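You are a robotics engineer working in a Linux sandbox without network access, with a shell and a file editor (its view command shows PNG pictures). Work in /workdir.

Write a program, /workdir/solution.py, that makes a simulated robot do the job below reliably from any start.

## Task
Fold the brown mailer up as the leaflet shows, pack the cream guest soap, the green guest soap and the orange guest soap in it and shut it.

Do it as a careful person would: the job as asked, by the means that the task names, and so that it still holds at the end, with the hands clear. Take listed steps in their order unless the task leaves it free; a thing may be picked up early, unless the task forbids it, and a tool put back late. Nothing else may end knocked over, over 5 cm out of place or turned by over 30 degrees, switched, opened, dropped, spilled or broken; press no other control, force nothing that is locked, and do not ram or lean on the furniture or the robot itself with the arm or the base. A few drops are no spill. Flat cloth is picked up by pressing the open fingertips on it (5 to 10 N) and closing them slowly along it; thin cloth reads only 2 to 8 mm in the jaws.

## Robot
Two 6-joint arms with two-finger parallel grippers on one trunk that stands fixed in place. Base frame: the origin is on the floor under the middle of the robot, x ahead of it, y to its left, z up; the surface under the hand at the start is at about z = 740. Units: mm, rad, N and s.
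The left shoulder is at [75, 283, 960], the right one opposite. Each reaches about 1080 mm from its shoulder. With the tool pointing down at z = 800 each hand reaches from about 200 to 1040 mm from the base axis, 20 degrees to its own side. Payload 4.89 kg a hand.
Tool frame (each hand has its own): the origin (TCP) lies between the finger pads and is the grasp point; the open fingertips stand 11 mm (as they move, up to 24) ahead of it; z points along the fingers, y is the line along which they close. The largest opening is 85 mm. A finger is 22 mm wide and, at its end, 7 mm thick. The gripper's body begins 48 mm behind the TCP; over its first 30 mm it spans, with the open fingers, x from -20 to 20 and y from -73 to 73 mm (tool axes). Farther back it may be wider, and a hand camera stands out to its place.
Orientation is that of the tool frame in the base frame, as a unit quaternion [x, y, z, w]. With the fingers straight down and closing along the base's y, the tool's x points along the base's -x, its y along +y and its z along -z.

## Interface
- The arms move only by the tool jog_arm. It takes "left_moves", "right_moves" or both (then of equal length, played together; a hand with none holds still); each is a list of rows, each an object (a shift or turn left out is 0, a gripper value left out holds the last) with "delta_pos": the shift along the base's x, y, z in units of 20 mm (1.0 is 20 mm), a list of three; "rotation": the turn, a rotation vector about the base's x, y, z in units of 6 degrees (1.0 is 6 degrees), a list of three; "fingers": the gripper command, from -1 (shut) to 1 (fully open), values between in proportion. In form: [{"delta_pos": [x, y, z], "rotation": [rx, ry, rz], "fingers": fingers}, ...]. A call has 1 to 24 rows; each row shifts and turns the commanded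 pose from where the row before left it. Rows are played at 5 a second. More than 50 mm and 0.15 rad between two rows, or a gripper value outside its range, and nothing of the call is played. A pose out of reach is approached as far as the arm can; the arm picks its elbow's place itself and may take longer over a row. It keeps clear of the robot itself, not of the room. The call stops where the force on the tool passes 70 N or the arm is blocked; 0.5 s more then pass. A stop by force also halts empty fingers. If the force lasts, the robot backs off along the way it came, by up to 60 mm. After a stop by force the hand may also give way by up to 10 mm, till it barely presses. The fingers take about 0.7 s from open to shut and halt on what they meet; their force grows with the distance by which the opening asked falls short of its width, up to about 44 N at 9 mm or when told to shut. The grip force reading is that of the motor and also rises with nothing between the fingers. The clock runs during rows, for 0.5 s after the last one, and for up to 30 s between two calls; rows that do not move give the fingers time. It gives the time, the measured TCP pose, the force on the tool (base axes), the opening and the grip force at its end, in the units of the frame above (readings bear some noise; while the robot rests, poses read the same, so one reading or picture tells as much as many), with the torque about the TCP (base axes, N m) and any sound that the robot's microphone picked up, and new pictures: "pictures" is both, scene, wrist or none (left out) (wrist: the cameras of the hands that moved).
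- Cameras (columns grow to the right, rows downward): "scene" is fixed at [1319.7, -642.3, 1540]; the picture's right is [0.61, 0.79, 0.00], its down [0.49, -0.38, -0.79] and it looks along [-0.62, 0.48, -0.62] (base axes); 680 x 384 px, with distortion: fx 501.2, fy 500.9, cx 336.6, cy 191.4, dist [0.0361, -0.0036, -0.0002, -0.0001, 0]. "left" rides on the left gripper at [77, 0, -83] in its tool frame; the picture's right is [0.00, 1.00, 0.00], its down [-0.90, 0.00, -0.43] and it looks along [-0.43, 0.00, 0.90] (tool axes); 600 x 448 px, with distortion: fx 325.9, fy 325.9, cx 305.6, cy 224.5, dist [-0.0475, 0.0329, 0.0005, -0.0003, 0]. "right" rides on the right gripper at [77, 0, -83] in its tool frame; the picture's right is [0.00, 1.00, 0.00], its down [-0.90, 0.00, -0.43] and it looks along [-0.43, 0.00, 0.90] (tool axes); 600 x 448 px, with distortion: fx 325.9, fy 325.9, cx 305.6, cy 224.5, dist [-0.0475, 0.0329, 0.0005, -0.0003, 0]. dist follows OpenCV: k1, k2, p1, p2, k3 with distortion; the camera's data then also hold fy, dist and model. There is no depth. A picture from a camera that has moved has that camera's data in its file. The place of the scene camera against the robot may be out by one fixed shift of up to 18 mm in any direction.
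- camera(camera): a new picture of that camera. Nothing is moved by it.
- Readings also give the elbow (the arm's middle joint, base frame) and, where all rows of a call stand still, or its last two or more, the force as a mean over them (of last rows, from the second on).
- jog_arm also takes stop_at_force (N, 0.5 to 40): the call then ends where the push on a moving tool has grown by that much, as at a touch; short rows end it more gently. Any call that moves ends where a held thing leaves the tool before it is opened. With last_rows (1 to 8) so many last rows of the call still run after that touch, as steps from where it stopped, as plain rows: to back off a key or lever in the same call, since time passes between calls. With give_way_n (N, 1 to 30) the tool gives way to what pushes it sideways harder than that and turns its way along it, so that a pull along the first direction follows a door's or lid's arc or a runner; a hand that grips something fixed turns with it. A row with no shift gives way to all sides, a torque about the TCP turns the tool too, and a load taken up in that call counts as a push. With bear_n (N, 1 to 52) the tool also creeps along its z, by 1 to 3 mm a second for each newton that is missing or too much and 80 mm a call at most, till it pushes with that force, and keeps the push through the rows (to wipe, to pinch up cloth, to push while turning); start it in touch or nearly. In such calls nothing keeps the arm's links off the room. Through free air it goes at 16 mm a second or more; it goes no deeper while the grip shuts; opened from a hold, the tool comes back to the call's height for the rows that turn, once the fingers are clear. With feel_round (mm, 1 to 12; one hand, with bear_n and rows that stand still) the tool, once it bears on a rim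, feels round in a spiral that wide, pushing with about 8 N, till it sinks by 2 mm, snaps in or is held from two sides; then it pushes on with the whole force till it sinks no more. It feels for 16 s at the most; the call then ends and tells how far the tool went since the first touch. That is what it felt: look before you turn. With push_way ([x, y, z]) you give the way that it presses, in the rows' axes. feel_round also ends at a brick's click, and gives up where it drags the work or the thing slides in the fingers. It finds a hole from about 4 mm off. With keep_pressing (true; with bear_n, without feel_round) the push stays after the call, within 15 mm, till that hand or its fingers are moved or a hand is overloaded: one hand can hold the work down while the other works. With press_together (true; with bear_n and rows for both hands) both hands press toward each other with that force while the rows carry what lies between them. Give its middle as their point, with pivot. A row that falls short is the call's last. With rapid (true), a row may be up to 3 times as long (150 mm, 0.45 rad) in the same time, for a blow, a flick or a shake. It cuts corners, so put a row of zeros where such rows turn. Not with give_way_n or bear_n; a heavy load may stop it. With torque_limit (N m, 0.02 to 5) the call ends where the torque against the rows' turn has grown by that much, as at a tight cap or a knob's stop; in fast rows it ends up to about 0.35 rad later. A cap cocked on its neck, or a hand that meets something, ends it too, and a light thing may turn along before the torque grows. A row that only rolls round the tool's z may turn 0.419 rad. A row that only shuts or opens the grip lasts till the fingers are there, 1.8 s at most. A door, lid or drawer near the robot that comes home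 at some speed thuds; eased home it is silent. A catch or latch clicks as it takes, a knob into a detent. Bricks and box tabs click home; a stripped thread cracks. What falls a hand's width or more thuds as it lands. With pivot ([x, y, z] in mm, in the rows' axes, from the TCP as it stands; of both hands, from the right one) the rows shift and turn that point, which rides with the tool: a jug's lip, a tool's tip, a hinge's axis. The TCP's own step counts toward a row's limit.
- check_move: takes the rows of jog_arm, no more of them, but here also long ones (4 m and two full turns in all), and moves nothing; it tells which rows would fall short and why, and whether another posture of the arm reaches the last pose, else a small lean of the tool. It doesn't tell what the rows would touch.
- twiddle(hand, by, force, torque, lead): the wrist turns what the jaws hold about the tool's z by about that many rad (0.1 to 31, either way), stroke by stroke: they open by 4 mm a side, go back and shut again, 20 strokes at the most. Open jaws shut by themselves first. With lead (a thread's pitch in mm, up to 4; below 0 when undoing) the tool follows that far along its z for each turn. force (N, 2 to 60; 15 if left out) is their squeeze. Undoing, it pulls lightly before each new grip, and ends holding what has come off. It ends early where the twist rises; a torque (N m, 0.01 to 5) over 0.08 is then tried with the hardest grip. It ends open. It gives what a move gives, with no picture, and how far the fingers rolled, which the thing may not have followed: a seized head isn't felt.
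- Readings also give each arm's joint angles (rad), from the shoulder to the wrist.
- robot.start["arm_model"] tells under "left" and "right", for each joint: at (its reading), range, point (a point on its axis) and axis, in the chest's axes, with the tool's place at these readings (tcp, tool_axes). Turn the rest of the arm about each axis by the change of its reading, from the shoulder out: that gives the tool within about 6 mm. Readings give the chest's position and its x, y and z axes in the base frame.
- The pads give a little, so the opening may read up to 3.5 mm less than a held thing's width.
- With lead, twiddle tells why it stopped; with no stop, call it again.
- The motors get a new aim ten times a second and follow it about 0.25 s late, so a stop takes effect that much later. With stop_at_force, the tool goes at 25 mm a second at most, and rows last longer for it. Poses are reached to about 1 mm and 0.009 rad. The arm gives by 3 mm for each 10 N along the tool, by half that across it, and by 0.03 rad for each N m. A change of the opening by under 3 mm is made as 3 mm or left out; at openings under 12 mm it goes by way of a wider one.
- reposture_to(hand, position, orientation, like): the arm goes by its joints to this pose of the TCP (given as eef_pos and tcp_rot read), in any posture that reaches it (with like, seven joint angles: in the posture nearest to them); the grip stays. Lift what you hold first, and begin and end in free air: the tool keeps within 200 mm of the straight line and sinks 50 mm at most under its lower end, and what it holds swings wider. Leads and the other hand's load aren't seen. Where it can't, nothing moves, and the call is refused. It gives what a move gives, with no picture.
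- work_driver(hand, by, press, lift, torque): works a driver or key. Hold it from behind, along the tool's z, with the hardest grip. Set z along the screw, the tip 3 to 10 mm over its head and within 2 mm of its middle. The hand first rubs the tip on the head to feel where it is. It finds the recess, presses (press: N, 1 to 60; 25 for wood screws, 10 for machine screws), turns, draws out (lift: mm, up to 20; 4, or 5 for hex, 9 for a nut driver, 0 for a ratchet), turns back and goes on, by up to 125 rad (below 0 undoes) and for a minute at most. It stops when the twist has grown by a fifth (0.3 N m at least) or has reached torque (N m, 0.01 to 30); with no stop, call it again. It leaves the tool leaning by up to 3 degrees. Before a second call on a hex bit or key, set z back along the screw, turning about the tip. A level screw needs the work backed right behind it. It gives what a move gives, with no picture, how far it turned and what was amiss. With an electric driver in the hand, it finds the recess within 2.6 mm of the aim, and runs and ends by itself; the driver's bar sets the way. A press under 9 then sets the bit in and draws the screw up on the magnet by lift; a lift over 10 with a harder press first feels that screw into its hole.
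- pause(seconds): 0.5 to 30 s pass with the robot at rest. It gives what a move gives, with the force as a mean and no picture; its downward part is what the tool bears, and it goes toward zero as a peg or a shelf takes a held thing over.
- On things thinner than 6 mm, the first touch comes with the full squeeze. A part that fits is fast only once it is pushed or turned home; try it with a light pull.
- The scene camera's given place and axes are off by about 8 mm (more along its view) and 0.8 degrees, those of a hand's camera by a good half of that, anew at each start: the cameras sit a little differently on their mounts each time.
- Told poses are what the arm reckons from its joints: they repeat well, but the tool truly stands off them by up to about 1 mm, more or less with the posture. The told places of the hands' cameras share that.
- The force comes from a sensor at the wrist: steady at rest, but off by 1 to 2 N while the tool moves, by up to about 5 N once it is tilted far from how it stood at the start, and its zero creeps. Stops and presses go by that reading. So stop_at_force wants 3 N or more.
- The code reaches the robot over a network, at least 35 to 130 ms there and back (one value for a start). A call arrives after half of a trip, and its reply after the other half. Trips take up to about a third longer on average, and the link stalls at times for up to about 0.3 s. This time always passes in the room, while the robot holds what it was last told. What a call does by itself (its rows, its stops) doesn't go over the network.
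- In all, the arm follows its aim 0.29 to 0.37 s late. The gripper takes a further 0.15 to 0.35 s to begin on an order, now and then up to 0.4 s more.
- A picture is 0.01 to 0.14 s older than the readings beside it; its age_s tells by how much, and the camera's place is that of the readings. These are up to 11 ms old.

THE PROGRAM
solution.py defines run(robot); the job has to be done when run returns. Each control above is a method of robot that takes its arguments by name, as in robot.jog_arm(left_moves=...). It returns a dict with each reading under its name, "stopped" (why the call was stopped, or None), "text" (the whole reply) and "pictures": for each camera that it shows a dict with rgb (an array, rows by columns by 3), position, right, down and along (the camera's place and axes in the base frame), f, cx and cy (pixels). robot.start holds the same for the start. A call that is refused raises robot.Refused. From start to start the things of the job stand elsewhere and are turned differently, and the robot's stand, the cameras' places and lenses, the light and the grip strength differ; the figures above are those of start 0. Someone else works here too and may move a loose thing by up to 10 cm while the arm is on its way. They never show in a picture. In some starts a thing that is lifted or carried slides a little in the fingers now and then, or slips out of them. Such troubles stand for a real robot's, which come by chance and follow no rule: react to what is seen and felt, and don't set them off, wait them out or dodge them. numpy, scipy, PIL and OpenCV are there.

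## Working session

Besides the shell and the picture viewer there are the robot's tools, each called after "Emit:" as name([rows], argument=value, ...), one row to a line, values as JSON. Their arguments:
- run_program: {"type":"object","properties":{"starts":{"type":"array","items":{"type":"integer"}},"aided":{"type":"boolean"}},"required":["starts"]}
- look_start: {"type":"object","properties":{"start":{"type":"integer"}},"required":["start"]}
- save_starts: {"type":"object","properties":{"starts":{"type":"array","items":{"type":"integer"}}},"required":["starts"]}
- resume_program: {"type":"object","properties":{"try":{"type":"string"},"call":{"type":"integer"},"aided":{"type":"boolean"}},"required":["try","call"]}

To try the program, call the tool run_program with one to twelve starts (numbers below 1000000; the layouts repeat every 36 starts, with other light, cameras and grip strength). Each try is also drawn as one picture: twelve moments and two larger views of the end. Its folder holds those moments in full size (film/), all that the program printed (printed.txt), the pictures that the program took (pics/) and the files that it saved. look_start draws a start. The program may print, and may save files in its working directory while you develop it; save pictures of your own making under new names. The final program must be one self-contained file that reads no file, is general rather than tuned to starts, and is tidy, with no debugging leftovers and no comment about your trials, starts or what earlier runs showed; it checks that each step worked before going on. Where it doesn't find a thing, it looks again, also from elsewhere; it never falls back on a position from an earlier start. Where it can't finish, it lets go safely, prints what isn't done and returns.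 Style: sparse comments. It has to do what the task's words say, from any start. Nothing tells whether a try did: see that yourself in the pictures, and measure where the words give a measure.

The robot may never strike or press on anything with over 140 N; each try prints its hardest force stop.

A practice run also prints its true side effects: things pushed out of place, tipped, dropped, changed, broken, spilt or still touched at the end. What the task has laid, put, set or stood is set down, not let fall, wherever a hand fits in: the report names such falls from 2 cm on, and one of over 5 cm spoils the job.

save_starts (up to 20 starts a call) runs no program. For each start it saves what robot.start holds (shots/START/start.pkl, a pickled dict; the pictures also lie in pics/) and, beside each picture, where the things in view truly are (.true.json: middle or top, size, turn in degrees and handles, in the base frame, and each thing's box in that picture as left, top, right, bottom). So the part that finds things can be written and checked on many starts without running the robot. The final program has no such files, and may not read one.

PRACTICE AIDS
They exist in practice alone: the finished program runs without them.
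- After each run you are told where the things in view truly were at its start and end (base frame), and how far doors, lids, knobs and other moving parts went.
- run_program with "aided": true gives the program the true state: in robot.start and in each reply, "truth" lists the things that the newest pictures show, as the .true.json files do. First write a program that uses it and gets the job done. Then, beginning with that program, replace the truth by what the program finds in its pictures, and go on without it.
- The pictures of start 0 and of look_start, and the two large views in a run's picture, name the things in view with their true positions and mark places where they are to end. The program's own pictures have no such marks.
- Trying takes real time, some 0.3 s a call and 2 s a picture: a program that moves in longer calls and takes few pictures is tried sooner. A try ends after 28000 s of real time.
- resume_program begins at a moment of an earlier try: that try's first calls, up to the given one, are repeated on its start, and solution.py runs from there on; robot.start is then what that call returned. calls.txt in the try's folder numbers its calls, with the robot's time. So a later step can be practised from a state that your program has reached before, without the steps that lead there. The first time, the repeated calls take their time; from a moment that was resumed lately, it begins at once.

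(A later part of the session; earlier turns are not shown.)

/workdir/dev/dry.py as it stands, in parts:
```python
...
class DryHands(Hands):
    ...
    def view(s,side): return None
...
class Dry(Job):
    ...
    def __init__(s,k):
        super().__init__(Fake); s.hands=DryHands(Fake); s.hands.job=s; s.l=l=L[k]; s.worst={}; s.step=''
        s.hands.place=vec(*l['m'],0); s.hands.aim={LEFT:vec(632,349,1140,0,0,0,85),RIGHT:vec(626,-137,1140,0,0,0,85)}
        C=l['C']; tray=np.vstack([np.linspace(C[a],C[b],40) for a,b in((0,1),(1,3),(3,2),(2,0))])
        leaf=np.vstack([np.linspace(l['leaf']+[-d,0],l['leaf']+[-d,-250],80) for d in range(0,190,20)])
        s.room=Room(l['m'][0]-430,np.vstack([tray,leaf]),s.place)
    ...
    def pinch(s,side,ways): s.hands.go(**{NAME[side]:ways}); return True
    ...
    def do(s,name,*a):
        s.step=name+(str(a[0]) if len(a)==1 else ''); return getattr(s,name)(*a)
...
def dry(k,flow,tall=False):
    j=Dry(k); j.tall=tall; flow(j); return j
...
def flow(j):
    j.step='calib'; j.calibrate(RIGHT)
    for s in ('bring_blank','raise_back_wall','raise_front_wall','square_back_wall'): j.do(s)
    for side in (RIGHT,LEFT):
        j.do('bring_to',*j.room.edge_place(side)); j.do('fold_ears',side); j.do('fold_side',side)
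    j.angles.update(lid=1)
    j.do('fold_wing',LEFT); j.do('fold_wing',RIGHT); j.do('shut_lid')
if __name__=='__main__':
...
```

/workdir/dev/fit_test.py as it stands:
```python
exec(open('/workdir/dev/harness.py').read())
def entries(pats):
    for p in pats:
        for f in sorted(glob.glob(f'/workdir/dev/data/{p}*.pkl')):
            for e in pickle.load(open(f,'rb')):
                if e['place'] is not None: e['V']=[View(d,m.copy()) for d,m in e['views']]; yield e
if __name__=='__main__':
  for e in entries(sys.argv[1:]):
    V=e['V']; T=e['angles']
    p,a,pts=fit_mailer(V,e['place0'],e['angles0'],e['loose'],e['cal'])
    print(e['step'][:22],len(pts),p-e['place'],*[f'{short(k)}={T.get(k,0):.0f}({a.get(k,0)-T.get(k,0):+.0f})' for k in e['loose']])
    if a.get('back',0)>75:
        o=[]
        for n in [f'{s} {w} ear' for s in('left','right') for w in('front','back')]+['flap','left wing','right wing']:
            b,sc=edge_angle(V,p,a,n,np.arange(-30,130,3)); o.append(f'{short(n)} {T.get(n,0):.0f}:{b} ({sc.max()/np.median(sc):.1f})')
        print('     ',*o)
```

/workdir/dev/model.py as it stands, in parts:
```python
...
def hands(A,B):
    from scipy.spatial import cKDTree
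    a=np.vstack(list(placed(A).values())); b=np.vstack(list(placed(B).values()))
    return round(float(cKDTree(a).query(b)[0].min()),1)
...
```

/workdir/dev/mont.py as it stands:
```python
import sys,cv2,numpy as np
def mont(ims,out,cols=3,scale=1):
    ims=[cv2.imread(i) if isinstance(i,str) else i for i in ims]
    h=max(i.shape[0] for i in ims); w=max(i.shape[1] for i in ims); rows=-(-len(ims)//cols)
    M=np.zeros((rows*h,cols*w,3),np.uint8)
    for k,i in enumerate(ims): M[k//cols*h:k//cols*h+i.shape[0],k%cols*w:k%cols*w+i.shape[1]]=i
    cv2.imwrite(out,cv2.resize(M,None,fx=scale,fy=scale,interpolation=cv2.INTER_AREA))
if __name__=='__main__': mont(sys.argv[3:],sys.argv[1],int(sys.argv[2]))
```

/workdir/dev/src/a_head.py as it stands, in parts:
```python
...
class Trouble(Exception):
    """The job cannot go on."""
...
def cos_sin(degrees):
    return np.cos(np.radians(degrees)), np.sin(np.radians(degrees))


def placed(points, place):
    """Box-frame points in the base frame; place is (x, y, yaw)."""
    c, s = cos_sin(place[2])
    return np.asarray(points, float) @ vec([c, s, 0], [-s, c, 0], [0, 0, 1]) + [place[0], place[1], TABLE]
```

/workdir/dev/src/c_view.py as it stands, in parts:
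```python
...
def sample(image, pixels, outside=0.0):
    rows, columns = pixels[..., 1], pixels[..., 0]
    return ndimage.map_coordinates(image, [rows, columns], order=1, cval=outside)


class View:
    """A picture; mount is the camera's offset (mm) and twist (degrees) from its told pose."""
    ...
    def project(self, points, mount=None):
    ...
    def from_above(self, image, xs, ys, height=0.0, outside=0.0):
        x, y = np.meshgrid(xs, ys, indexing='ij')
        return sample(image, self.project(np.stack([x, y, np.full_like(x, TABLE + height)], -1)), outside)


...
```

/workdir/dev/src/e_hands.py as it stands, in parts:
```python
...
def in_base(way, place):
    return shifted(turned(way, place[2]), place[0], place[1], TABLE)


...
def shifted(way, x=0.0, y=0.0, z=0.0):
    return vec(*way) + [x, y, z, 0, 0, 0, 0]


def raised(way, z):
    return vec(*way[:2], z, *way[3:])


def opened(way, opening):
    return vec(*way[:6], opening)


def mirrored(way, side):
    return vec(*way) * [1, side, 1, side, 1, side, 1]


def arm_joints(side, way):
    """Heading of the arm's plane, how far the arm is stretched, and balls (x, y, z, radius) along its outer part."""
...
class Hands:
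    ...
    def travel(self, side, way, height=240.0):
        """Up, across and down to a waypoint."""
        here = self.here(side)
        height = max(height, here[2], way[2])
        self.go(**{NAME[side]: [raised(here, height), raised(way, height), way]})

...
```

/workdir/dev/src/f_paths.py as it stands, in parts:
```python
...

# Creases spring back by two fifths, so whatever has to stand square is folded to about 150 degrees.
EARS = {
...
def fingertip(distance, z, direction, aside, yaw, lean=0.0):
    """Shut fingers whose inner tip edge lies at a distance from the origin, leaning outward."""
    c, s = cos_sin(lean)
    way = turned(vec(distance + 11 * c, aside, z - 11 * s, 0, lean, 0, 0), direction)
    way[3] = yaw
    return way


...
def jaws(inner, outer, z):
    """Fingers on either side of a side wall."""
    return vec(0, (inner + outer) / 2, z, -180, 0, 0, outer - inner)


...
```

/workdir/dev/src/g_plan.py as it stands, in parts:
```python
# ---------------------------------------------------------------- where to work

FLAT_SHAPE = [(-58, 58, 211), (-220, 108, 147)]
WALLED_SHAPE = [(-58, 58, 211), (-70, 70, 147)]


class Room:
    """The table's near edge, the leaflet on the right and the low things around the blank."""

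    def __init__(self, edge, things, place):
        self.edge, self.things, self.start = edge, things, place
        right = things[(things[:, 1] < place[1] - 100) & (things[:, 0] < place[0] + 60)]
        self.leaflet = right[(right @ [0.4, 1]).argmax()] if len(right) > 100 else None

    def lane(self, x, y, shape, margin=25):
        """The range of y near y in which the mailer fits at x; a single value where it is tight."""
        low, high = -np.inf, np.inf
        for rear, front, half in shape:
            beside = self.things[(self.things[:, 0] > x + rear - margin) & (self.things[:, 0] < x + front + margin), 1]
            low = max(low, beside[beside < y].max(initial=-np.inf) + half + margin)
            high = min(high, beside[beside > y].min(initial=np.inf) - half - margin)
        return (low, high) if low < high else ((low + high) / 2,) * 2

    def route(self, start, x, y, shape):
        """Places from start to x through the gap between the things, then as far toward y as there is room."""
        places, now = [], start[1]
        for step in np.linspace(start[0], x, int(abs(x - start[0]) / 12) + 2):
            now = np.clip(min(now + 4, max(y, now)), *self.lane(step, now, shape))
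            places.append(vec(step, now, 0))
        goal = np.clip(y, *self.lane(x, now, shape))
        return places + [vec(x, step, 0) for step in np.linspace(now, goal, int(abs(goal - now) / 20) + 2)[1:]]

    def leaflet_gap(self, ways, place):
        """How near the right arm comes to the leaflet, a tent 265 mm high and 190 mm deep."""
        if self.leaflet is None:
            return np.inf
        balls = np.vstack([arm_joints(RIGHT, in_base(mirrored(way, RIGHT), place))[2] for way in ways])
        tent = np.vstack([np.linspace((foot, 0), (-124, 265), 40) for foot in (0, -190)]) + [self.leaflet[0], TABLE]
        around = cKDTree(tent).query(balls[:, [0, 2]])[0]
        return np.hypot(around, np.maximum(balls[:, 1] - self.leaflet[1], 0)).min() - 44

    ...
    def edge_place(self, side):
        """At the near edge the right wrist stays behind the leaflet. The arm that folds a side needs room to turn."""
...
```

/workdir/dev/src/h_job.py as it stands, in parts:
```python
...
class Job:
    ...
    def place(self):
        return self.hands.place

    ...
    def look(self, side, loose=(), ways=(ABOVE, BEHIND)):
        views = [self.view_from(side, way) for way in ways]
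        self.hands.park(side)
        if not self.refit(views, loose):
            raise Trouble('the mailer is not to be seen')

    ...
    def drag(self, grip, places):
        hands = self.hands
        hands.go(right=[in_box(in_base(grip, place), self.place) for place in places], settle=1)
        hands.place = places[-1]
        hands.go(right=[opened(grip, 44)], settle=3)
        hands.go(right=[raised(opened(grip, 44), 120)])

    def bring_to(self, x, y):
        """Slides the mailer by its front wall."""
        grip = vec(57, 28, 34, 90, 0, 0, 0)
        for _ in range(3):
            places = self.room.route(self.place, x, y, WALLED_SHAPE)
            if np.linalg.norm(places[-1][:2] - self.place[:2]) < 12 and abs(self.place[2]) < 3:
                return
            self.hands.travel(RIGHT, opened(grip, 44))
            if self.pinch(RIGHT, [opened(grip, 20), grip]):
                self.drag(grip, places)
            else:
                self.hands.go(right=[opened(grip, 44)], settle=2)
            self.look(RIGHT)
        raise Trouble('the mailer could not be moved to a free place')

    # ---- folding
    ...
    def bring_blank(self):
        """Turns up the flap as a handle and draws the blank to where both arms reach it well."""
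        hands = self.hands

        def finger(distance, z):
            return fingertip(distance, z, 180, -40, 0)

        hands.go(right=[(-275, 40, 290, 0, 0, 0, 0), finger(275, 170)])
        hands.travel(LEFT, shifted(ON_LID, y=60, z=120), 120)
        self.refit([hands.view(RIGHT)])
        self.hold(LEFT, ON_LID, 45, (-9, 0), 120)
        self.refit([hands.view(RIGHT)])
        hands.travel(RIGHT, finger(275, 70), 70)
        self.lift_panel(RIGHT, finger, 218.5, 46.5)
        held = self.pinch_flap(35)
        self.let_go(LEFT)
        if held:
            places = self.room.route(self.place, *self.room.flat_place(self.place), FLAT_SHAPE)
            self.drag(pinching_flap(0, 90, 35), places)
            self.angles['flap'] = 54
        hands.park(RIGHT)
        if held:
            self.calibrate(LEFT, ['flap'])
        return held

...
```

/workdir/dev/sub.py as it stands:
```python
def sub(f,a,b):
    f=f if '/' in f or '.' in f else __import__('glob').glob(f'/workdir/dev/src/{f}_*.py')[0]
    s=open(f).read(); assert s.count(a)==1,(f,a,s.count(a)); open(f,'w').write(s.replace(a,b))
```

```bash
cd /workdir; PYTHONPATH=dev python - <<'E'
from sub import sub
open('dev/src/g_plan.py','w').write('''# ---------------------------------------------------------------- where to work

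# Footprints as (rear, front, half width)
FLAT_SHAPE = [(-58, 58, 211), (-220, 108, 147)]
WALLED_SHAPE = [(-58, 58, 211), (-70, 70, 147)]
BOX_SHAPE = [(-62, 62, 100)]


def side_poses(side):
    ways = [*EARS['back ear'][:5:2], *EARS['front ear'][:4:3], jaws(185, 185, 20), jaws(80, 80, 20),
            fingertip(218, 0, 90, 0, -90), ON_WALL]
    return [(side, way) for way in ways] + [(-side, ON_FLOOR)]


def last_poses():
    ways = [shifted(WING[0], y=50, z=20), WING[0], WING[2], shifted(WING[3], y=30)]
    return ([(side, way) for side in NAME for way in ways] + [(LEFT, way) for way in (ON_WALL, *SLOTS)]
            + [(RIGHT, UPRIGHT_ON_WALL)])


class Room:
    """The table's near edge, the leaflet on the right and the low things around the blank."""

    def __init__(self, edge, things, place):
        self.edge, self.things, self.start = edge, things, place
        right = things[(things[:, 1] < place[1] - 100) & (things[:, 0] < place[0] + 60)]
        self.leaflet = right[(right @ [0.4, 1]).argmax()] if len(right) > 100 else vec(0, -1000)
        # The leaflet is a tent, 265 mm high and 190 mm deep.
        self.tent = cKDTree(np.vstack([np.linspace((foot, 0), (-124, 265), 40) for foot in (0, -190)])
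                            + [self.leaflet[0], TABLE])

    def lane(self, x, y, shape, margin=25):
        """The range of y near y in which the mailer fits at x; a single value where it is tight."""
        low, high = -np.inf, np.inf
        for rear, front, half in shape:
            beside = self.things[(self.things[:, 0] > x + rear - margin) & (self.things[:, 0] < x + front + margin), 1]
            low = max(low, beside[beside < y].max(initial=-np.inf) + half + margin)
            high = min(high, beside[beside > y].min(initial=np.inf) - half - margin)
        return (low, high) if low < high else ((low + high) / 2,) * 2

    def route(self, start, goal, shape):
        """Places on the way to the goal: along the gap between the things, and across where it is widest."""
        if goal[0] > start[0]:
            return self.route(goal, start, shape)[::-1]
        places, y = [], start[1]
        for x in np.linspace(start[0], goal[0], int((start[0] - goal[0]) / 12) + 2):
            y = np.clip(min(y + 4, max(goal[1], y)), *self.lane(x, y, shape))
            places.append(vec(x, y, 0))
        last = np.clip(goal[1], *self.lane(x, y, shape))
        return places + [vec(x, step, 0) for step in np.linspace(y, last, int(abs(last - y) / 20) + 2)[1:]]

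    def flat_place(self, start):
        """Within easy reach of both arms, with as much room at the sides as there is."""
        def merit(goal):
            x, y, _ = self.route(start, goal, FLAT_SHAPE)[-1]
            low, high = self.lane(x, y, FLAT_SHAPE, 10)
            return min(high - low, 40) + min(y - start[1], 30) - 0.05 * abs(x - 620)

        nearest = min(max(self.edge + 140, 520), start[0])
        return max(((x, start[1] + 30) for x in np.arange(nearest, max(min(start[0], 680), nearest) + 1, 10)), key=merit)

    def margin(self, place, poses, shape):
        """The least room in mm that the arms have to their limits and the leaflet, and the mailer to other things."""
        x, y = (self.things - place[:2]).T
        margins = [np.hypot(np.maximum(0, np.maximum(rear - x, x - front)), np.maximum(0, np.abs(y) - half))
                   .min(initial=99) - 12 for rear, front, half in shape]
        for side, way in poses:
            way = in_base(mirrored(way, side), place)
            heading, stretch, balls = arm_joints(side, way)
            margins += [stretch - 118, 810 - stretch, 5 * (175 - abs(way[3] - heading))]
            if side == RIGHT:
                beside = np.maximum(balls[:, 1] - self.leaflet[1], 0)
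                margins.append(np.hypot(self.tent.query(balls[:, [0, 2]])[0], beside).min() - 44)
        return min(margins)

    def best_place(self, now, poses, shape):
        """A place near the table's edge that suits the poses; the present one if it will do."""
        def merit(place):
            return min(self.margin(place, poses, shape), 30) - 0.02 * np.linalg.norm(place[:2] - now[:2])

        best = max((vec(self.edge + x, y, 0) for x in (58, 90, 120, 160) for y in range(-100, 300, 12)), key=merit)
        return now if abs(now[2]) < 4 and merit(now) > merit(best) - 8 else best

''')
sub('f',"""# Creases spring back""","""SLOTS = [vec(-2, -52, 16, -180, 8, 12, 46), vec(-2, 52, 16, -180, 8, -12, 46), vec(-2, 0, 24, -180, 8, 0, 46)]

# Creases spring back""")
sub('h','''    def bring_to(self, x, y):
        """Slides the mailer by its front wall."""
        grip = vec(57, 28, 34, 90, 0, 0, 0)
        for _ in range(3):
            places = self.room.route(self.place, x, y, WALLED_SHAPE)
            if np.linalg.norm(places[-1][:2] - self.place[:2]) < 12 and abs(self.place[2]) < 3:
                return
            self.hands.travel(RIGHT, opened(grip, 44))
            if self.pinch(RIGHT, [opened(grip, 20), grip]):
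                self.drag(grip, places)
            else:
                self.hands.go(right=[opened(grip, 44)], settle=2)
            self.look(RIGHT)
        raise Trouble('the mailer could not be moved to a free place')
''','''    def make_room(self, poses, shape):
        """Slides the mailer by its front wall to where the arms can take the poses."""
        grip = vec(57, 28, 34, 90, 0, 0, 0)
        for _ in range(3):
            goal = self.room.best_place(self.place, poses, shape)
            if goal is self.place:
                return
            self.hands.travel(RIGHT, opened(grip, 44))
            if self.pinch(RIGHT, [opened(grip, 20), grip]):
                self.drag(grip, self.room.route(self.place, goal, shape))
            else:
                self.hands.go(right=[opened(grip, 44)], settle=2)
            self.look(RIGHT)
        raise Trouble('the mailer could not be moved to a free place')
''')
sub('h',"self.room.route(self.place, *self.room.flat_place(self.place), FLAT_SHAPE)","self.room.route(self.place, self.room.flat_place(self.place), FLAT_SHAPE)")
sub('dev/dry.py',"j.do('bring_to',*j.room.edge_place(side));","j.do('make_room',side_poses(side),WALLED_SHAPE); j.pl.append(j.place[:2]-[j.room.edge,0]);")
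sub('dev/dry.py',"    j.angles.update(lid=1)\n","    j.angles.update(lid=1); j.do('make_room',last_poses(),BOX_SHAPE); print(j.k,*j.pl,j.place[:2]-[j.room.edge,0],end=' | ')\n")
sub('dev/dry.py',"s.worst={};","s.worst={}; s.pl=[]; s.k=k;")
E
(python dev/dry.py $(seq 0 17) > /tmp/a.txt &  python dev/dry.py $(seq 18 35) > /tmp/b.txt; wait); cat /tmp/a.txt /tmp/b.txt
```

```text
0 [ 58. 236.] [58. 32.] [58. 32.] | 1 [160. 248.] [120.  20.] [90. 44.] | 2 [120.   8.] [120.   8.] [120.   8.] | 3 [ 58. 104.] [58. 20.] [58. 20.] | 4 [160.   8.] [160.   8.] [160.   8.] | 5 [160. 248.] [160.  20.] [120.  44.] | 6 [160.  -4.] [160.  -4.] [160.  -4.] | 7 [58. 32.] [58. 32.] [58. 32.] | 8 [120.   8.] [120.   8.] [120.   8.] | 9 [120. 104.] [120.  20.] [120.  20.] | 10 [58. 32.] [90. 24.] [90. 24.] | 11 [90. 68.] [90. 20.] [90. 20.] | 12 [160.   8.] [160.   8.] [160.   8.] | 13 [160. 200.] [120.  20.] [120.  20.] | 14 [ 58. -28.] [ 58. -28.] [ 58. -28.] | 15 [58. 92.] [58.  8.] [58.  8.] | 16 [120. -16.] [120. -16.] [120. -16.] | 17 [ 58. -28.] [ 58. -28.] [ 58. -28.] | bring_blank arms 14 6,6 L[-150.   60.   40.  -45.    0.   30.    0.] R[-218.   35.   20.   90.    0.    0.    0.] starts all
make_room reach -5 r[ 50.   0. 306.   0.  16.   0.  85.] starts [1, 5]
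fold_ears-1 reach -16 r[ 50.   0. 330.   0.  16.   0.  85.] starts [1, 5]
fold_ears-1 leaflet 11 r[ -24. -122.   15.  135.   12.  -25.    0.] starts [9, 11, 6, 15]
fold_side-1 reach -16 r[ 50.   0. 330.   0.  16.   0.  85.] starts [1, 5]
fold_ears1 leaflet 21 r[  5. -35.   0.  90.   7.  -6.   0.] starts [0]
fold_side1 leaflet 21 r[  5. -35.   0.  90.   7.  -6.   0.] starts [0]
fold_wing1 leaflet 21 r[ 14. -95.  41.  90.   0.   0.  30.] starts [5, 1]
rows 2097
18 [120.   8.] [120.   8.] [120.   8.] | 19 [ 58. 104.] [58.  8.] [58.  8.] | 20 [58. -4.] [58. -4.] [58. -4.] | 21 [ 58. 104.] [58. 20.] [58. 20.] | 22 [160. 236.] [160.  20.] [160.  44.] | 23 [58. 32.] [58. 32.] [58. 32.] | 24 [58. 32.] [58. 32.] [58. 32.] | 25 [58. 56.] [90. 24.] [90. 24.] | 26 [ 90. -28.] [ 90. -28.] [ 90. -28.] | 27 [ 90. 164.] [58. 20.] [58. 20.] | 28 [160.  -4.] [160.  -4.] [160.  -4.] | 29 [ 58. 128.] [58. 20.] [58. 20.] | 30 [120.   8.] [120.   8.] [120.   8.] | 31 [ 58. 104.] [58.  8.] [58.  8.] | 32 [120.  -4.] [120.  -4.] [120.  -4.] | 33 [120.   8.] [120.   8.] [120.   8.] | 34 [58. 44.] [58.  8.] [58.  8.] | 35 [160. 272.] [160.   8.] [90. 68.] | bring_blank arms 14 6,6 L[-150.   60.   40.  -45.    0.   30.    0.] R[-218.   35.   20.   90.    0.    0.    0.] starts all
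make_room reach -52 r[ 50.   0. 306.   0.  16.   0.  85.] starts [35, 22]
fold_ears-1 reach -62 r[ 50.   0. 330.   0.  16.   0.  85.] starts [35, 22]
fold_ears-1 leaflet 10 r[ -24. -122.   15.  135.   12.  -25.    0.] starts [21, 27, 18, 31, 19]
fold_side-1 reach -62 r[ 50.   0. 330.   0.  16.   0.  85.] starts [35, 22]
rows 2178
```

```bash
cd /workdir; PYTHONPATH=dev python - <<'E'
from sub import sub
sub('g',"""    ways = [*EARS['back ear'][:5:2], *EARS['front ear'][:4:3], jaws(185, 185, 20), jaws(80, 80, 20),
            fingertip(218, 0, 90, 0, -90), ON_WALL]
    return [(side, way) for way in ways] + [(-side, ON_FLOOR)]""","""    ways = [*EARS['back ear'][:6], *EARS['front ear'][:5], jaws(185, 185, 20), jaws(80, 80, 20),
            fingertip(218, 0, 90, 0, -90), ON_WALL]
    return [(side, way) for way in ways] + [(-side, ON_FLOOR), (RIGHT, raised(ABOVE, 330))]""")
sub('g',"[(RIGHT, UPRIGHT_ON_WALL)])","[(RIGHT, UPRIGHT_ON_WALL), (RIGHT, raised(ABOVE, 330))])")
sub('h',"""ABOVE = vec(50, 0, 255, 0, 16, 0, 85)
BEHIND = vec(-73, 0, 306, 0, 0, 0, 85)


""","")
sub('f',"ON_LID = ","""ABOVE = vec(50, 0, 255, 0, 16, 0, 85)
BEHIND = vec(-73, 0, 306, 0, 0, 0, 85)

ON_LID = """)
E
(python dev/dry.py $(seq 0 17) > /tmp/a.txt &  python dev/dry.py $(seq 18 35) > /tmp/b.txt; wait); cat /tmp/a.txt /tmp/b.txt | sed -e 's/\. */ /g'
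```

```text
0 [ 58 224 ] [58 32 ] [58 32 ] | 1 [ 58 248 ] [120 24 ] [90 44 ] | 2 [120 8 ] [120 8 ] [120 8 ] | 3 [ 58 104 ] [58 20 ] [58 20 ] | 4 [160 8 ] [160 8 ] [160 8 ] | 5 [ 58 212 ] [160 24 ] [120 44 ] | 6 [120 -16 ] [120 -16 ] [120 -16 ] | 7 [58 32 ] [58 32 ] [58 32 ] | 8 [90 8 ] [90 8 ] [90 8 ] | 9 [58 32 ] [90 24 ] [90 24 ] | 10 [58 32 ] [90 24 ] [90 24 ] | 11 [90 92 ] [90 20 ] [90 20 ] | 12 [160 8 ] [160 8 ] [160 8 ] | 13 [120 200 ] [120 20 ] [120 20 ] | 14 [ 58 -28 ] [ 58 -28 ] [ 58 -28 ] | 15 [ 58 128 ] [58 8 ] [58 8 ] | 16 [120 -16 ] [120 -16 ] [120 -16 ] | 17 [ 58 -28 ] [ 58 -28 ] [ 58 -28 ] | bring_blank arms 14 6,6 L[-150 60 40 -45 0 30 0 ] R[-218 35 20 90 0 0 0 ] starts all
fold_ears1 leaflet 21 r[  5 -35 0 90 7 -6 0 ] starts [0]
fold_side1 leaflet 21 r[  5 -35 0 90 7 -6 0 ] starts [0]
fold_wing1 leaflet 21 r[ 14 -95 41 90 0 0 30 ] starts [5, 1]
rows 2097
18 [90 -4 ] [90 -4 ] [90 -4 ] | 19 [ 58 140 ] [58 8 ] [58 8 ] | 20 [58 -4 ] [58 -4 ] [58 -4 ] | 21 [ 90 176 ] [90 20 ] [90 20 ] | 22 [ 90 224 ] [160 24 ] [160 24 ] | 23 [58 32 ] [58 32 ] [58 32 ] | 24 [58 32 ] [58 32 ] [58 32 ] | 25 [58 56 ] [90 24 ] [90 24 ] | 26 [ 90 -28 ] [ 90 -28 ] [ 90 -28 ] | 27 [ 58 152 ] [58 20 ] [58 20 ] | 28 [160 -4 ] [160 -4 ] [160 -4 ] | 29 [ 58 128 ] [58 20 ] [58 20 ] | 30 [120 8 ] [120 8 ] [120 8 ] | 31 [ 58 140 ] [58 8 ] [58 8 ] | 32 [120 -4 ] [120 -4 ] [120 -4 ] | 33 [120 8 ] [120 8 ] [120 8 ] | 34 [58 44 ] [58 8 ] [58 8 ] | 35 [ 58 236 ] [160 12 ] [90 68 ] | bring_blank arms 14 6,6 L[-150 60 40 -45 0 30 0 ] R[-218 35 20 90 0 0 0 ] starts all
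fold_ears-1 leaflet 17 r[ -40 -135 16 120 5 -30 0 ] starts [35]
fold_wing1 leaflet 13 r[ 14 -95 41 90 0 0 30 ] starts [22]
fold_wing-1 leaflet 10 r[ -80 -161 185 130 0 -32 0 ] starts [22]
rows 2190
```

```bash
cd /workdir; cat > dev/soap_look.py <<'E'
exec(open('/workdir/dev/harness.py').read())
from mont import mont
import collections
names=collections.Counter(); ims=[]
for k in range(36):
    S=pickle.load(open(f'shots/{k}/start.pkl','rb'))
    T={}
    for f in glob.glob(f'shots/{k}/pics/*.true.json'):
        J=json.load(open(f)); J=J if isinstance(J,list) else J.get('things',J)
        for t in J: T[t['name']]=t
    names.update(n for n in T if 'mailer' not in n)
    g=T['green guest soap']['centre']; v=View(S['pictures']['left'],np.zeros(6))
    xs,ys=g[0]+np.arange(-130,130,1.3),g[1]+np.arange(-100,100,1.3)
    im=np.dstack([v.from_above(np.asarray(v.data['rgb'],np.float32)[...,c],xs,ys,26) for c in(2,1,0)]).astype(np.uint8)
    ims.append(im)
print(names); mont(ims,'v/m1.png',12)
E
PYTHONPATH=dev python dev/soap_look.py
```

```text
Traceback (most recent call last):
  File "/workdir/dev/soap_look.py", line 1, in <module>
    exec(open('/workdir/dev/harness.py').read())
    ~~~~^^^^^^^^^^^^^^^^^^^^^^^^^^^^^^^^^^^^^^^^
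  File "<string>", line 2, in <module>
  File "/workdir/dev/src/a_head.py", line 10, in <module>
    import cv2
ModuleNotFoundError: No module named 'cv2'
```

View /workdir/v/m1.png

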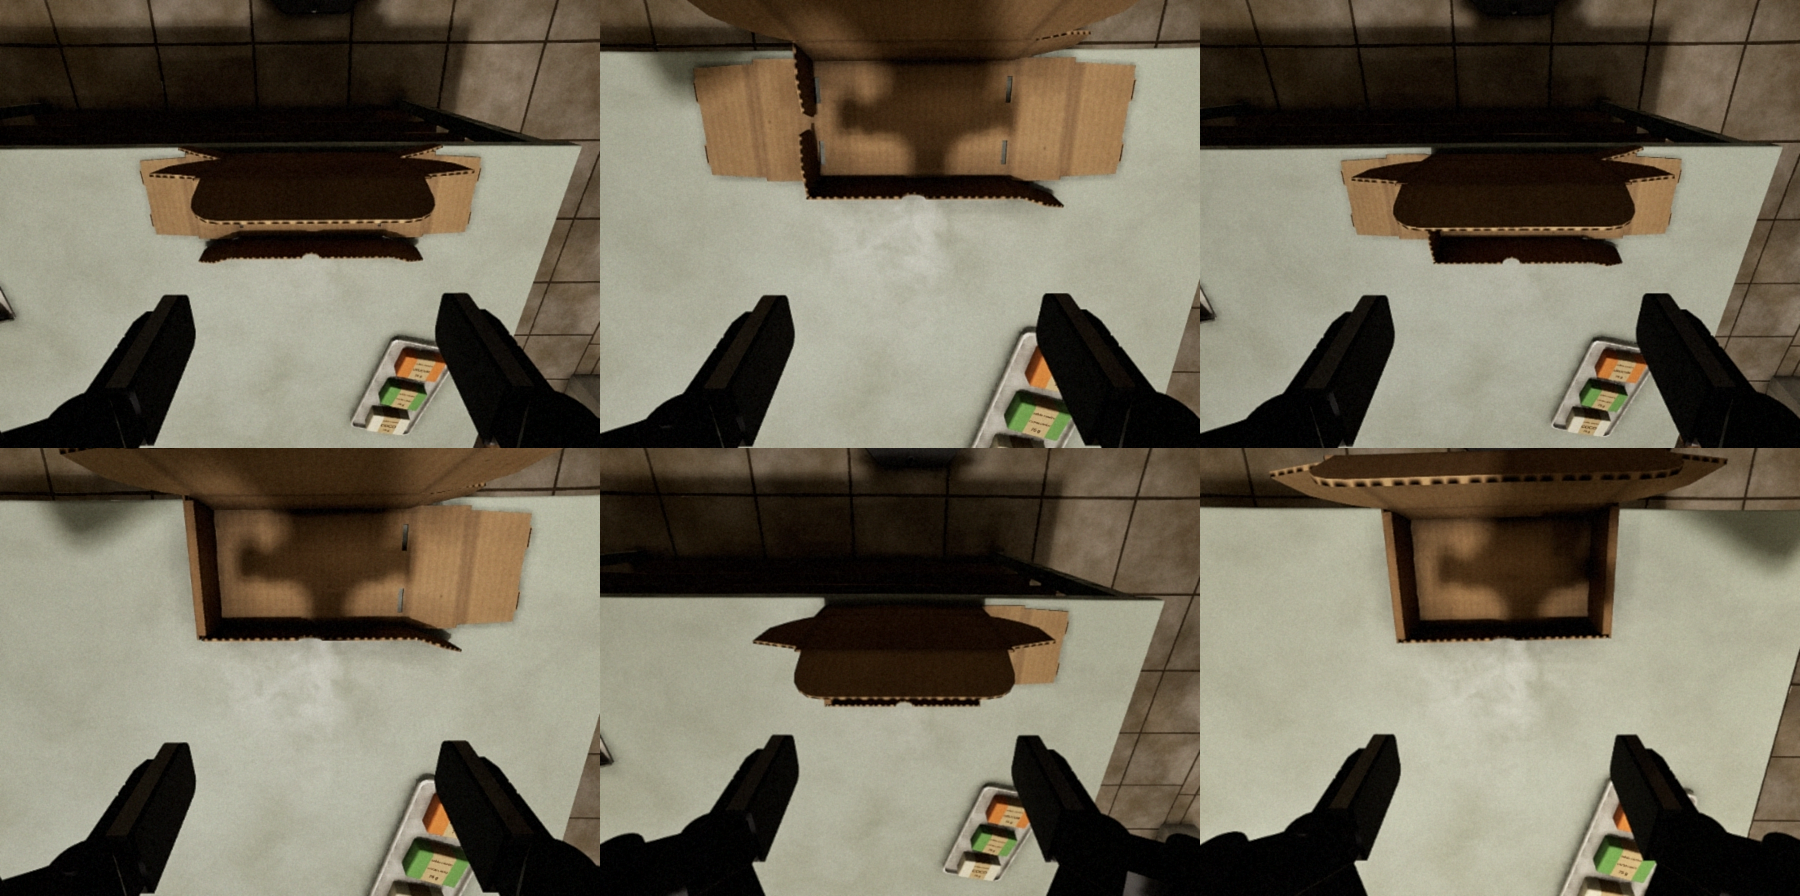

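```bash
cd /workdir; python dev/soap_look.py && python -c "
import cv2;i=cv2.imread('v/m1.png');cv2.imwrite('v/m2.png',i)"
```

```text
Counter({'cream guest soap': 36, 'green guest soap': 36, 'orange guest soap': 36, 'guest soap tray': 28})
```

View /workdir/v/m2.png

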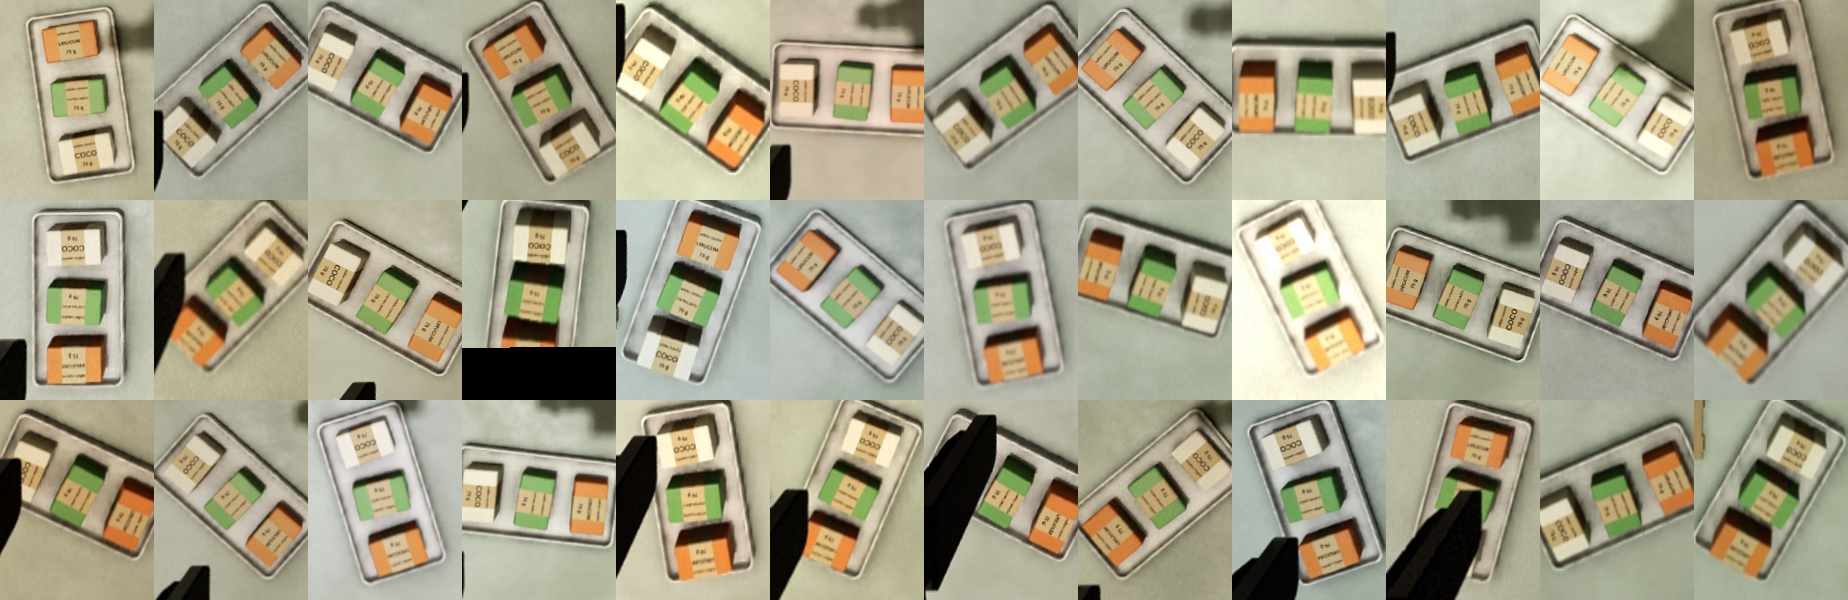

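```bash
cd /workdir; cat >> dev/src/d_find.py <<'E'

# Tints are (red over blue, green over both), with the table as white.
SOAPS = {'cream': (0.12, 0.0), 'green': (0.12, 0.32), 'orange': (0.85, -0.1)}
BAND, CARD_TINT = (0.38, 0.0), (0.4, -0.03)


def find_soap(view, colour, centre, span, ground=(0.0, 0.0)):
    """How well the soap's top matches near centre (up to 1), and its place; the yaw is that of its length."""
    cell = 2.0
    xs, ys = (centre[i] + np.arange(-span - 50, span + 51, cell) for i in (0, 1))
    pale = view.rgb[(view.lit > 0) & (view.brown < view.table + 0.03)]
    red, green, blue = (view.from_above(view.rgb[..., i] / np.percentile(pale[:, i], 75), xs, ys, 25) for i in range(3))
    tints = np.dstack([red - blue, green - (red + blue) / 2]).astype(np.float32)
    x, y = np.mgrid[-25:26, -25:26] * cell
    best = (-1.0, None)
    for yaw in range(-90, 90, 4):
        c, s = cos_sin(yaw)
        along, across = np.abs(c * x + s * y), np.abs(c * y - s * x)
        window = ((along < 42) & (across < 30)).astype(np.float32)
        top, band = (np.clip((half - d) / cell + 0.5, 0, 1)[..., None] for half, d in ((0, np.maximum(along - 35, across - 23)),
                                                                                    (17, along)))
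        pattern = top * (band * BAND + (1 - band) * SOAPS[colour]) + (1 - top) * ground
        pattern = (pattern - pattern[window > 0].mean(0)) * window[..., None]
        window /= window.sum()
        pattern *= window.max() / np.sqrt((pattern ** 2).sum() * window.max())
        spread = (cv2.filter2D(tints ** 2, -1, window) - cv2.filter2D(tints, -1, window) ** 2).sum(2)
        score = sum(cv2.filter2D(tints[..., i], -1, pattern[..., i]) for i in (0, 1)) / np.sqrt(spread + 0.001)
        score = score[25:-25, 25:-25]
        i, j = np.unravel_index(score.argmax(), score.shape)
        if score[i, j] > best[0]:
            best = score[i, j], vec(xs[i + 25], ys[j + 25], yaw)
    return best

E
cat > dev/soap_test.py <<'E'
exec(open('/workdir/dev/harness.py').read())
np.set_printoptions(precision=2)
st={c:[] for c in list(SOAPS)+['band']}; t0=time.time()
for k in range(36):
    S=pickle.load(open(f'shots/{k}/start.pkl','rb')); T={}
    for f in glob.glob(f'shots/{k}/pics/*.true.json'):
        J=json.load(open(f)); J=J if isinstance(J,list) else J.get('things',J)
        for t in J: T[t['name']]=t
    v=View(S['pictures']['left'],np.zeros(6)); o=[]
    pale=v.rgb[(v.lit>0)&(v.brown<v.table+.03)]; W=np.percentile(pale,75,axis=0)
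    for c in SOAPS:
        t=T[c+' guest soap']; sc,p=find_soap(v,c,vec(*T['green guest soap']['centre'][:2])+[-40,-60],260)
        e=p-[*t['centre'][:2],t['yaw']]; e[2]=(e[2]+90)%180-90
        o.append(f'{sc:.2f}'+('!' if np.hypot(*e[:2])>12 or abs(e[2])>8 else ' ')+f'({e[0]:.0f},{e[1]:.0f},{e[2]:.0f})')
        if sc>.7:
            for n,pts in ((c,[(26,0,25),(-26,0,25)]),('band',[(13,15,25),(-13,-15,25)])):
                px=v.project(placed(pts,p)); r,g,b=[sample(v.rgb[...,i],px).mean()/W[i] for i in range(3)]; st[n].append((r-b,g-(r+b)/2))
    print(k,*o,end=' | ' if k%2==0 else '\n')
for c,x in st.items(): print(c,np.median(x,0),np.std(x,0))
print(time.time()-t0)
E
python dev/soap_test.py
```

```text
0 0.74 (-5,2,2) 0.90 (-4,2,-1) 0.94 (-3,1,-1) | 1 0.81 (-2,-6,-3) 0.91 (-4,-4,-2) 0.91 (-4,-2,-2)
2 0.82!(-13,-11,0) 0.89!(-16,-12,1) 0.89!(-16,-12,1) | 3 0.76 (2,0,-4) 0.90 (2,2,1) 0.91 (2,1,1)
4 0.76!(69,128,0) 0.90 (4,-8,1) 0.88 (5,-7,1) | 5 0.80 (-7,8,-1) 0.90 (-8,6,0) 0.93 (-10,6,0)
6 0.80 (-2,9,-1) 0.90 (-2,8,0) 0.89 (-4,9,0) | 7 0.84 (0,-5,-1) 0.92 (-2,-4,0) 0.93 (-1,-4,0)
8 0.85 (10,6,1) 0.90 (8,6,2) 0.88 (7,6,-2) | 9 0.79 (8,7,0) 0.90 (6,6,1) 0.90 (6,5,1)
10 0.79 (-7,-2,1) 0.89 (-4,0,-2) 0.93 (-6,0,-2) | 11 0.75 (-1,0,1) 0.90 (-2,0,-2) 0.90 (-2,1,-2)
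12 0.75 (4,-5,1) 0.89 (8,-4,-2) 0.88 (10,-5,2) | 13 0.80 (-3,5,2) 0.90 (-4,4,-1) 0.82 (-5,6,-1)
14 0.79!(52,141,1) 0.89 (4,-2,2) 0.89 (4,-1,2) | 15 0.81 (2,-8,0) 0.90 (2,-8,1) 0.52!(-264,-234,-15)
16 0.85 (3,-8,-2) 0.91 (2,-8,-1) 0.91 (0,-7,-1) | 17 0.89 (-1,4,0) 0.92 (-4,4,1) 0.93 (-4,3,1)
18 0.83 (3,0,-1) 0.92 (4,0,0) 0.91 (6,2,0) | 19 0.83!(-13,-7,1) 0.89!(-14,-6,-2) 0.90!(-16,-3,-2)
20 0.74!(218,-206,-52) 0.81 (-8,0,1) 0.83 (-11,1,1) | 21 0.85 (-1,-7,0) 0.91 (-2,-6,1) 0.94 (0,-6,1)
22 0.87 (-5,0,-1) 0.91 (-6,-2,0) 0.91 (-5,-4,0) | 23 0.78!(11,9,0) 0.88 (10,6,1) 0.85!(11,6,1)
24 0.76!(34,143,1) 0.90 (-6,-2,-2) 0.91 (-5,-1,2) | 25 0.79 (3,4,-3) 0.88 (0,2,-2) 0.89 (0,-2,-2)
26 0.86 (-4,-5,1) 0.90 (-2,-4,2) 0.91 (-3,-6,2) | 27 0.81 (3,-4,-1) 0.90 (2,-6,0) 0.91 (1,-9,0)
28 0.74!(289,197,81) 0.90 (4,0,-2) 0.90 (5,0,-2) | 29 0.79 (-7,1,1) 0.90 (-8,2,-2) 0.78 (-8,2,-2)
30 0.77!(39,146,-1) 0.91 (-2,4,0) 0.91 (-4,2,0) | 31 0.85 (-3,3,1) 0.91 (-4,2,2) 0.92 (-1,1,2)
32 0.88 (-2,-1,0) 0.91 (0,0,1) 0.92 (0,2,1) | 33 0.74!(-2,-229,-7) 0.59 (-6,4,6) 0.91 (1,1,-2)
34 0.82 (11,-2,1) 0.90 (8,0,2) 0.90 (7,0,2) | 35 0.82 (2,-5,0) 0.90 (2,-4,1) 0.90 (2,-3,1)
cream [ 0.07 -0.02] [0.06 0.01]
green [0.13 0.29] [0.02 0.04]
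orange [ 0.75 -0.05] [0.08 0.03]
band [0.31 0.01] [0.08 0.03]
211.09121131896973
```

```bash
cd /workdir; python - <<'E'
s=open('dev/src/d_find.py').read()
s=s[:s.index("# Tints are")]+'''# Tints are (red over blue, green over both), with the table as white.
SOAPS = {'cream': (0.08, -0.02), 'green': (0.13, 0.29), 'orange': (0.75, -0.05)}
BAND_TINT, TRAY_TINT, CARD_TINT = (0.31, 0.01), (0.0, -0.04), (0.35, -0.03)


def find_soap(view, colour, centre, span, ground=TRAY_TINT):
    """How well the soap's banded top matches near centre (up to 1), and its place with the yaw of its length."""
    cell, half = (2.0, 25) if span < 150 else (3.0, 17)
    xs, ys = (centre[i] + np.arange(-span - 52, span + 53, cell) for i in (0, 1))
    white = np.percentile(view.rgb[(view.lit > 0) & (view.brown < view.table + 0.03)], 75, axis=0)
    red, green, blue = (view.from_above(view.rgb[..., i] / white[i], xs, ys, 25).astype(np.float32) for i in range(3))
    tints = np.dstack([red - blue, green - (red + blue) / 2])
    bright = (np.maximum(red, green) > 0.2).astype(np.float32)
    x, y = np.mgrid[-half:half + 1, -half:half + 1] * cell
    best = (-np.inf, None)
    for yaw in range(-90, 90, int(2 * cell)):
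        c, s = cos_sin(yaw)
        along, across = np.abs(c * x + s * y), np.abs(c * y - s * x)
        top, band = (np.clip(0.5 - d / cell, 0, 1)[..., None] for d in (np.maximum(along - 35, across - 23), along - 17))
        pattern = top * (band * BAND_TINT + (1 - band) * SOAPS[colour]) + (1 - top) * ground
        window = (along < 42) & (across < 30)
        pattern -= pattern[window].mean(0)
        energy = (pattern[window] ** 2).sum(1).mean()
        window = window / window.sum()
        spread = (cv2.filter2D(tints ** 2, -1, window) - cv2.filter2D(tints, -1, window) ** 2).sum(2)
        match = sum(cv2.filter2D(tints[..., i], -1, pattern[..., i] * window) for i in (0, 1))
        gain = np.clip(match / energy, 0.5, 1.25)
        score = (2 * gain * match - gain ** 2 * energy) / (spread + 0.1 * energy)
        score = (score + 2 * (cv2.filter2D(bright, -1, top[..., 0] / top.sum()) - 1))[half:-half, half:-half]
        i, j = np.unravel_index(score.argmax(), score.shape)
        if score[i, j] > best[0]:
            best = score[i, j], vec(xs[i + half], ys[j + half], yaw)
    return best

'''
open('dev/src/d_find.py','w').write(s)
s=open('dev/soap_test.py').read()
s=s.replace(">12 or",">22 or").replace("if sc>.7:","""v2=View(S['pictures']['left'],np.zeros(6)); px=v.project(placed([(a,b,h) for a in(-40,40) for b in(-28,28) for h in(3,26)],p))
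        m=np.zeros(v.brown.shape,np.uint8); cv2.fillConvexPoly(m,cv2.convexHull(px.astype(np.int32)),1); v2.rgb[m>0]=W*[.95,.9,.95]
        o.append(f"/{find_soap(v2,c,vec(*T['green guest soap']['centre'][:2])+[-40,-60],260)[0]:.2f}")
        if 0:""")
open('dev/soap_test.py','w').write(s)
E
python dev/soap_test.py 2>&1 | head -19
```

```text
numpy/_core/fromnumeric.py:3860: RuntimeWarning: Mean of empty slice.
  return _methods._mean(a, axis=axis, dtype=dtype,
numpy/_core/_methods.py:144: RuntimeWarning: invalid value encountered in scalar divide
  ret = ret.dtype.type(ret / rcount)
numpy/_core/_methods.py:222: RuntimeWarning: Degrees of freedom <= 0 for slice
  ret = _var(a, axis=axis, dtype=dtype, out=out, ddof=ddof,
numpy/_core/_methods.py:180: RuntimeWarning: invalid value encountered in divide
  arrmean = um.true_divide(arrmean, div, out=arrmean,
numpy/_core/_methods.py:214: RuntimeWarning: invalid value encountered in scalar divide
  ret = ret.dtype.type(ret / rcount)
0 0.56 (-5,2,2) /0.46 0.74 (-4,0,1) /0.21 0.77 (-3,2,3) /0.02 | 1 0.62 (-3,-3,-3) /0.46 0.75 (-4,-3,2) /0.21 0.76 (-5,-3,-2) /-0.09
2 0.68 (-14,-10,2) /0.50 0.75 (-16,-12,1) /0.23 0.71 (-17,-12,-3) /-0.11 | 3 0.60 (1,1,-2) /0.49 0.72 (2,3,3) /0.23 0.73 (0,1,-1) /0.20
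4 0.55!(69,129,-2) /0.54 0.72 (5,-9,3) /0.26 0.72 (4,-7,-1) /0.03 | 5 0.64 (-8,8,-5) /0.51 0.76 (-10,6,0) /0.23 0.70 (-8,4,2) /-0.03
6 0.63 (0,8,3) /0.56 0.71 (-1,9,2) /0.25 0.69 (-2,7,-2) /-0.05 | 7 0.72 (0,-4,-1) /0.47 0.78 (-1,-3,-2) /0.22 0.80 (-1,-3,0) /0.04
8 0.72 (9,7,5) /0.62 0.76 (8,6,-2) /0.29 0.68 (9,5,0) /-0.15 | 9 0.64 (9,6,2) /0.59 0.74 (8,6,1) /0.29 0.72 (7,6,3) /0.16
10 0.64 (-6,-2,1) /0.47 0.73 (-4,0,0) /0.19 0.70 (-6,-1,2) /-0.01 | 11 0.58 (-3,-2,3) /0.43 0.74 (-1,0,2) /0.20 0.74 (-1,1,-2) /-0.10
12 0.57 (4,-5,3) /0.49 0.71 (8,-6,-4) /0.19 0.65 (9,-4,-2) /-0.17 | 13 0.64 (-2,6,0) /0.41 0.75 (-4,3,-1) /0.17 0.56 (-6,7,1) /0.03
14 0.60!(53,140,3) /0.52 0.71 (5,0,2) /0.27 0.65 (5,-2,-2) /-0.09 | 15 0.67 (4,-8,-2) /0.35 0.75 (2,-9,-3) /0.21 -0.02!(-267,-232,-13) /0.02
16 0.70 (2,-7,0) /0.40 0.75 (2,-9,-1) /0.18 0.76 (0,-7,1) /-0.01 | 17 0.76 (0,4,2) /0.47 0.77 (-4,3,1) /0.21 0.77 (-4,3,-3) /0.02
```

```bash
cd /workdir; python - <<'E'
import sys; sys.path.insert(0,'dev')
from sub import sub
sub('d',"""        score = (score + 2 * (cv2.filter2D(bright, -1, top[..., 0] / top.sum()) - 1))[half:-half, half:-half]
""","""        score += 2 * (cv2.filter2D(bright, -1, top[..., 0] / top.sum()) - 1)
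        ends = (top * (1 - band))[..., 0]
        score -= 2 * np.maximum(np.linalg.norm(cv2.filter2D(tints, -1, ends / ends.sum()) - SOAPS[colour], axis=2) - 0.12, 0)
        score = score[half:-half, half:-half]
""")
sub('dev/soap_test.py',"""o.append(f"/{find_soap(v2,c,vec(*T['green guest soap']['centre'][:2])+[-40,-60],260)[0]:.2f}")""","""s2,p2=find_soap(v2,c,vec(*T['green guest soap']['centre'][:2])+[-40,-60],260); o.append(f'/{s2:.2f}')
        if c=='cream':
            xs,ys=p2[0]+np.arange(-60,60,1.),p2[1]+np.arange(-60,60,1.); ims.append(np.dstack([v2.from_above(v2.rgb[...,c],xs,ys,26) for c in(2,1,0)]).astype(np.uint8))""")
sub('dev/soap_test.py',"t0=time.time()","t0=time.time(); ims=[]")
sub('dev/soap_test.py',"for c,x in st.items(): print(c,np.median(x,0),np.std(x,0))","from mont import mont; mont(ims,'v/m2.png',12)")
sub('dev/soap_test.py',"for c in SOAPS:","for c in sys.argv[1:]:")
E
python dev/soap_test.py cream 2>&1 | tr '\n' '|'
```

```text
0 0.56 (-5,2,2) /0.46 | 1 0.62 (-3,-3,-3) /0.46|2 0.68 (-14,-10,2) /0.50 | 3 0.60 (1,1,-2) /0.49|4 0.54!(6,-9,10) /0.46 | 5 0.64 (-8,8,-5) /0.51|6 0.63 (0,8,3) /0.56 | 7 0.72 (0,-4,-1) /0.47|8 0.72 (9,7,5) /0.50 | 9 0.64 (9,6,2) /0.57|10 0.64 (-6,-2,1) /0.47 | 11 0.58 (-3,-2,3) /0.43|12 0.57 (4,-5,3) /0.49 | 13 0.64 (-2,6,0) /0.39|14 0.60!(53,140,3) /0.52 | 15 0.67 (4,-8,-2) /0.18|16 0.70 (2,-7,0) /0.40 | 17 0.76 (0,4,2) /0.47|18 0.68 (3,-1,-1) /0.47 | 19 0.69 (-13,-8,3) /0.55|20 0.43!(113,86,-4) /0.39 | 21 0.70 (-2,-6,0) /0.47|22 0.74 (-5,-1,-3) /0.50 | 23 0.61 (12,8,-2) /0.57|24 0.48!(34,145,-1) /0.49 | 25 0.64 (3,5,-3) /0.52|26 0.74 (-3,-6,-1) /0.37 | 27 0.66 (5,-4,-1) /0.51|28 0.54 (3,-1,1) /0.46 | 29 0.65 (-7,1,-3) /0.36|30 0.49!(38,147,1) /0.52 | 31 0.73 (-5,3,1) /0.36|32 0.73 (-3,-1,4) /0.49 | 33 0.41!(-136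,64,1) /0.43|34 0.68 (12,-4,-1) /0.50 | 35 0.67 (3,-4,-2) /0.44|42.02019500732422|
```

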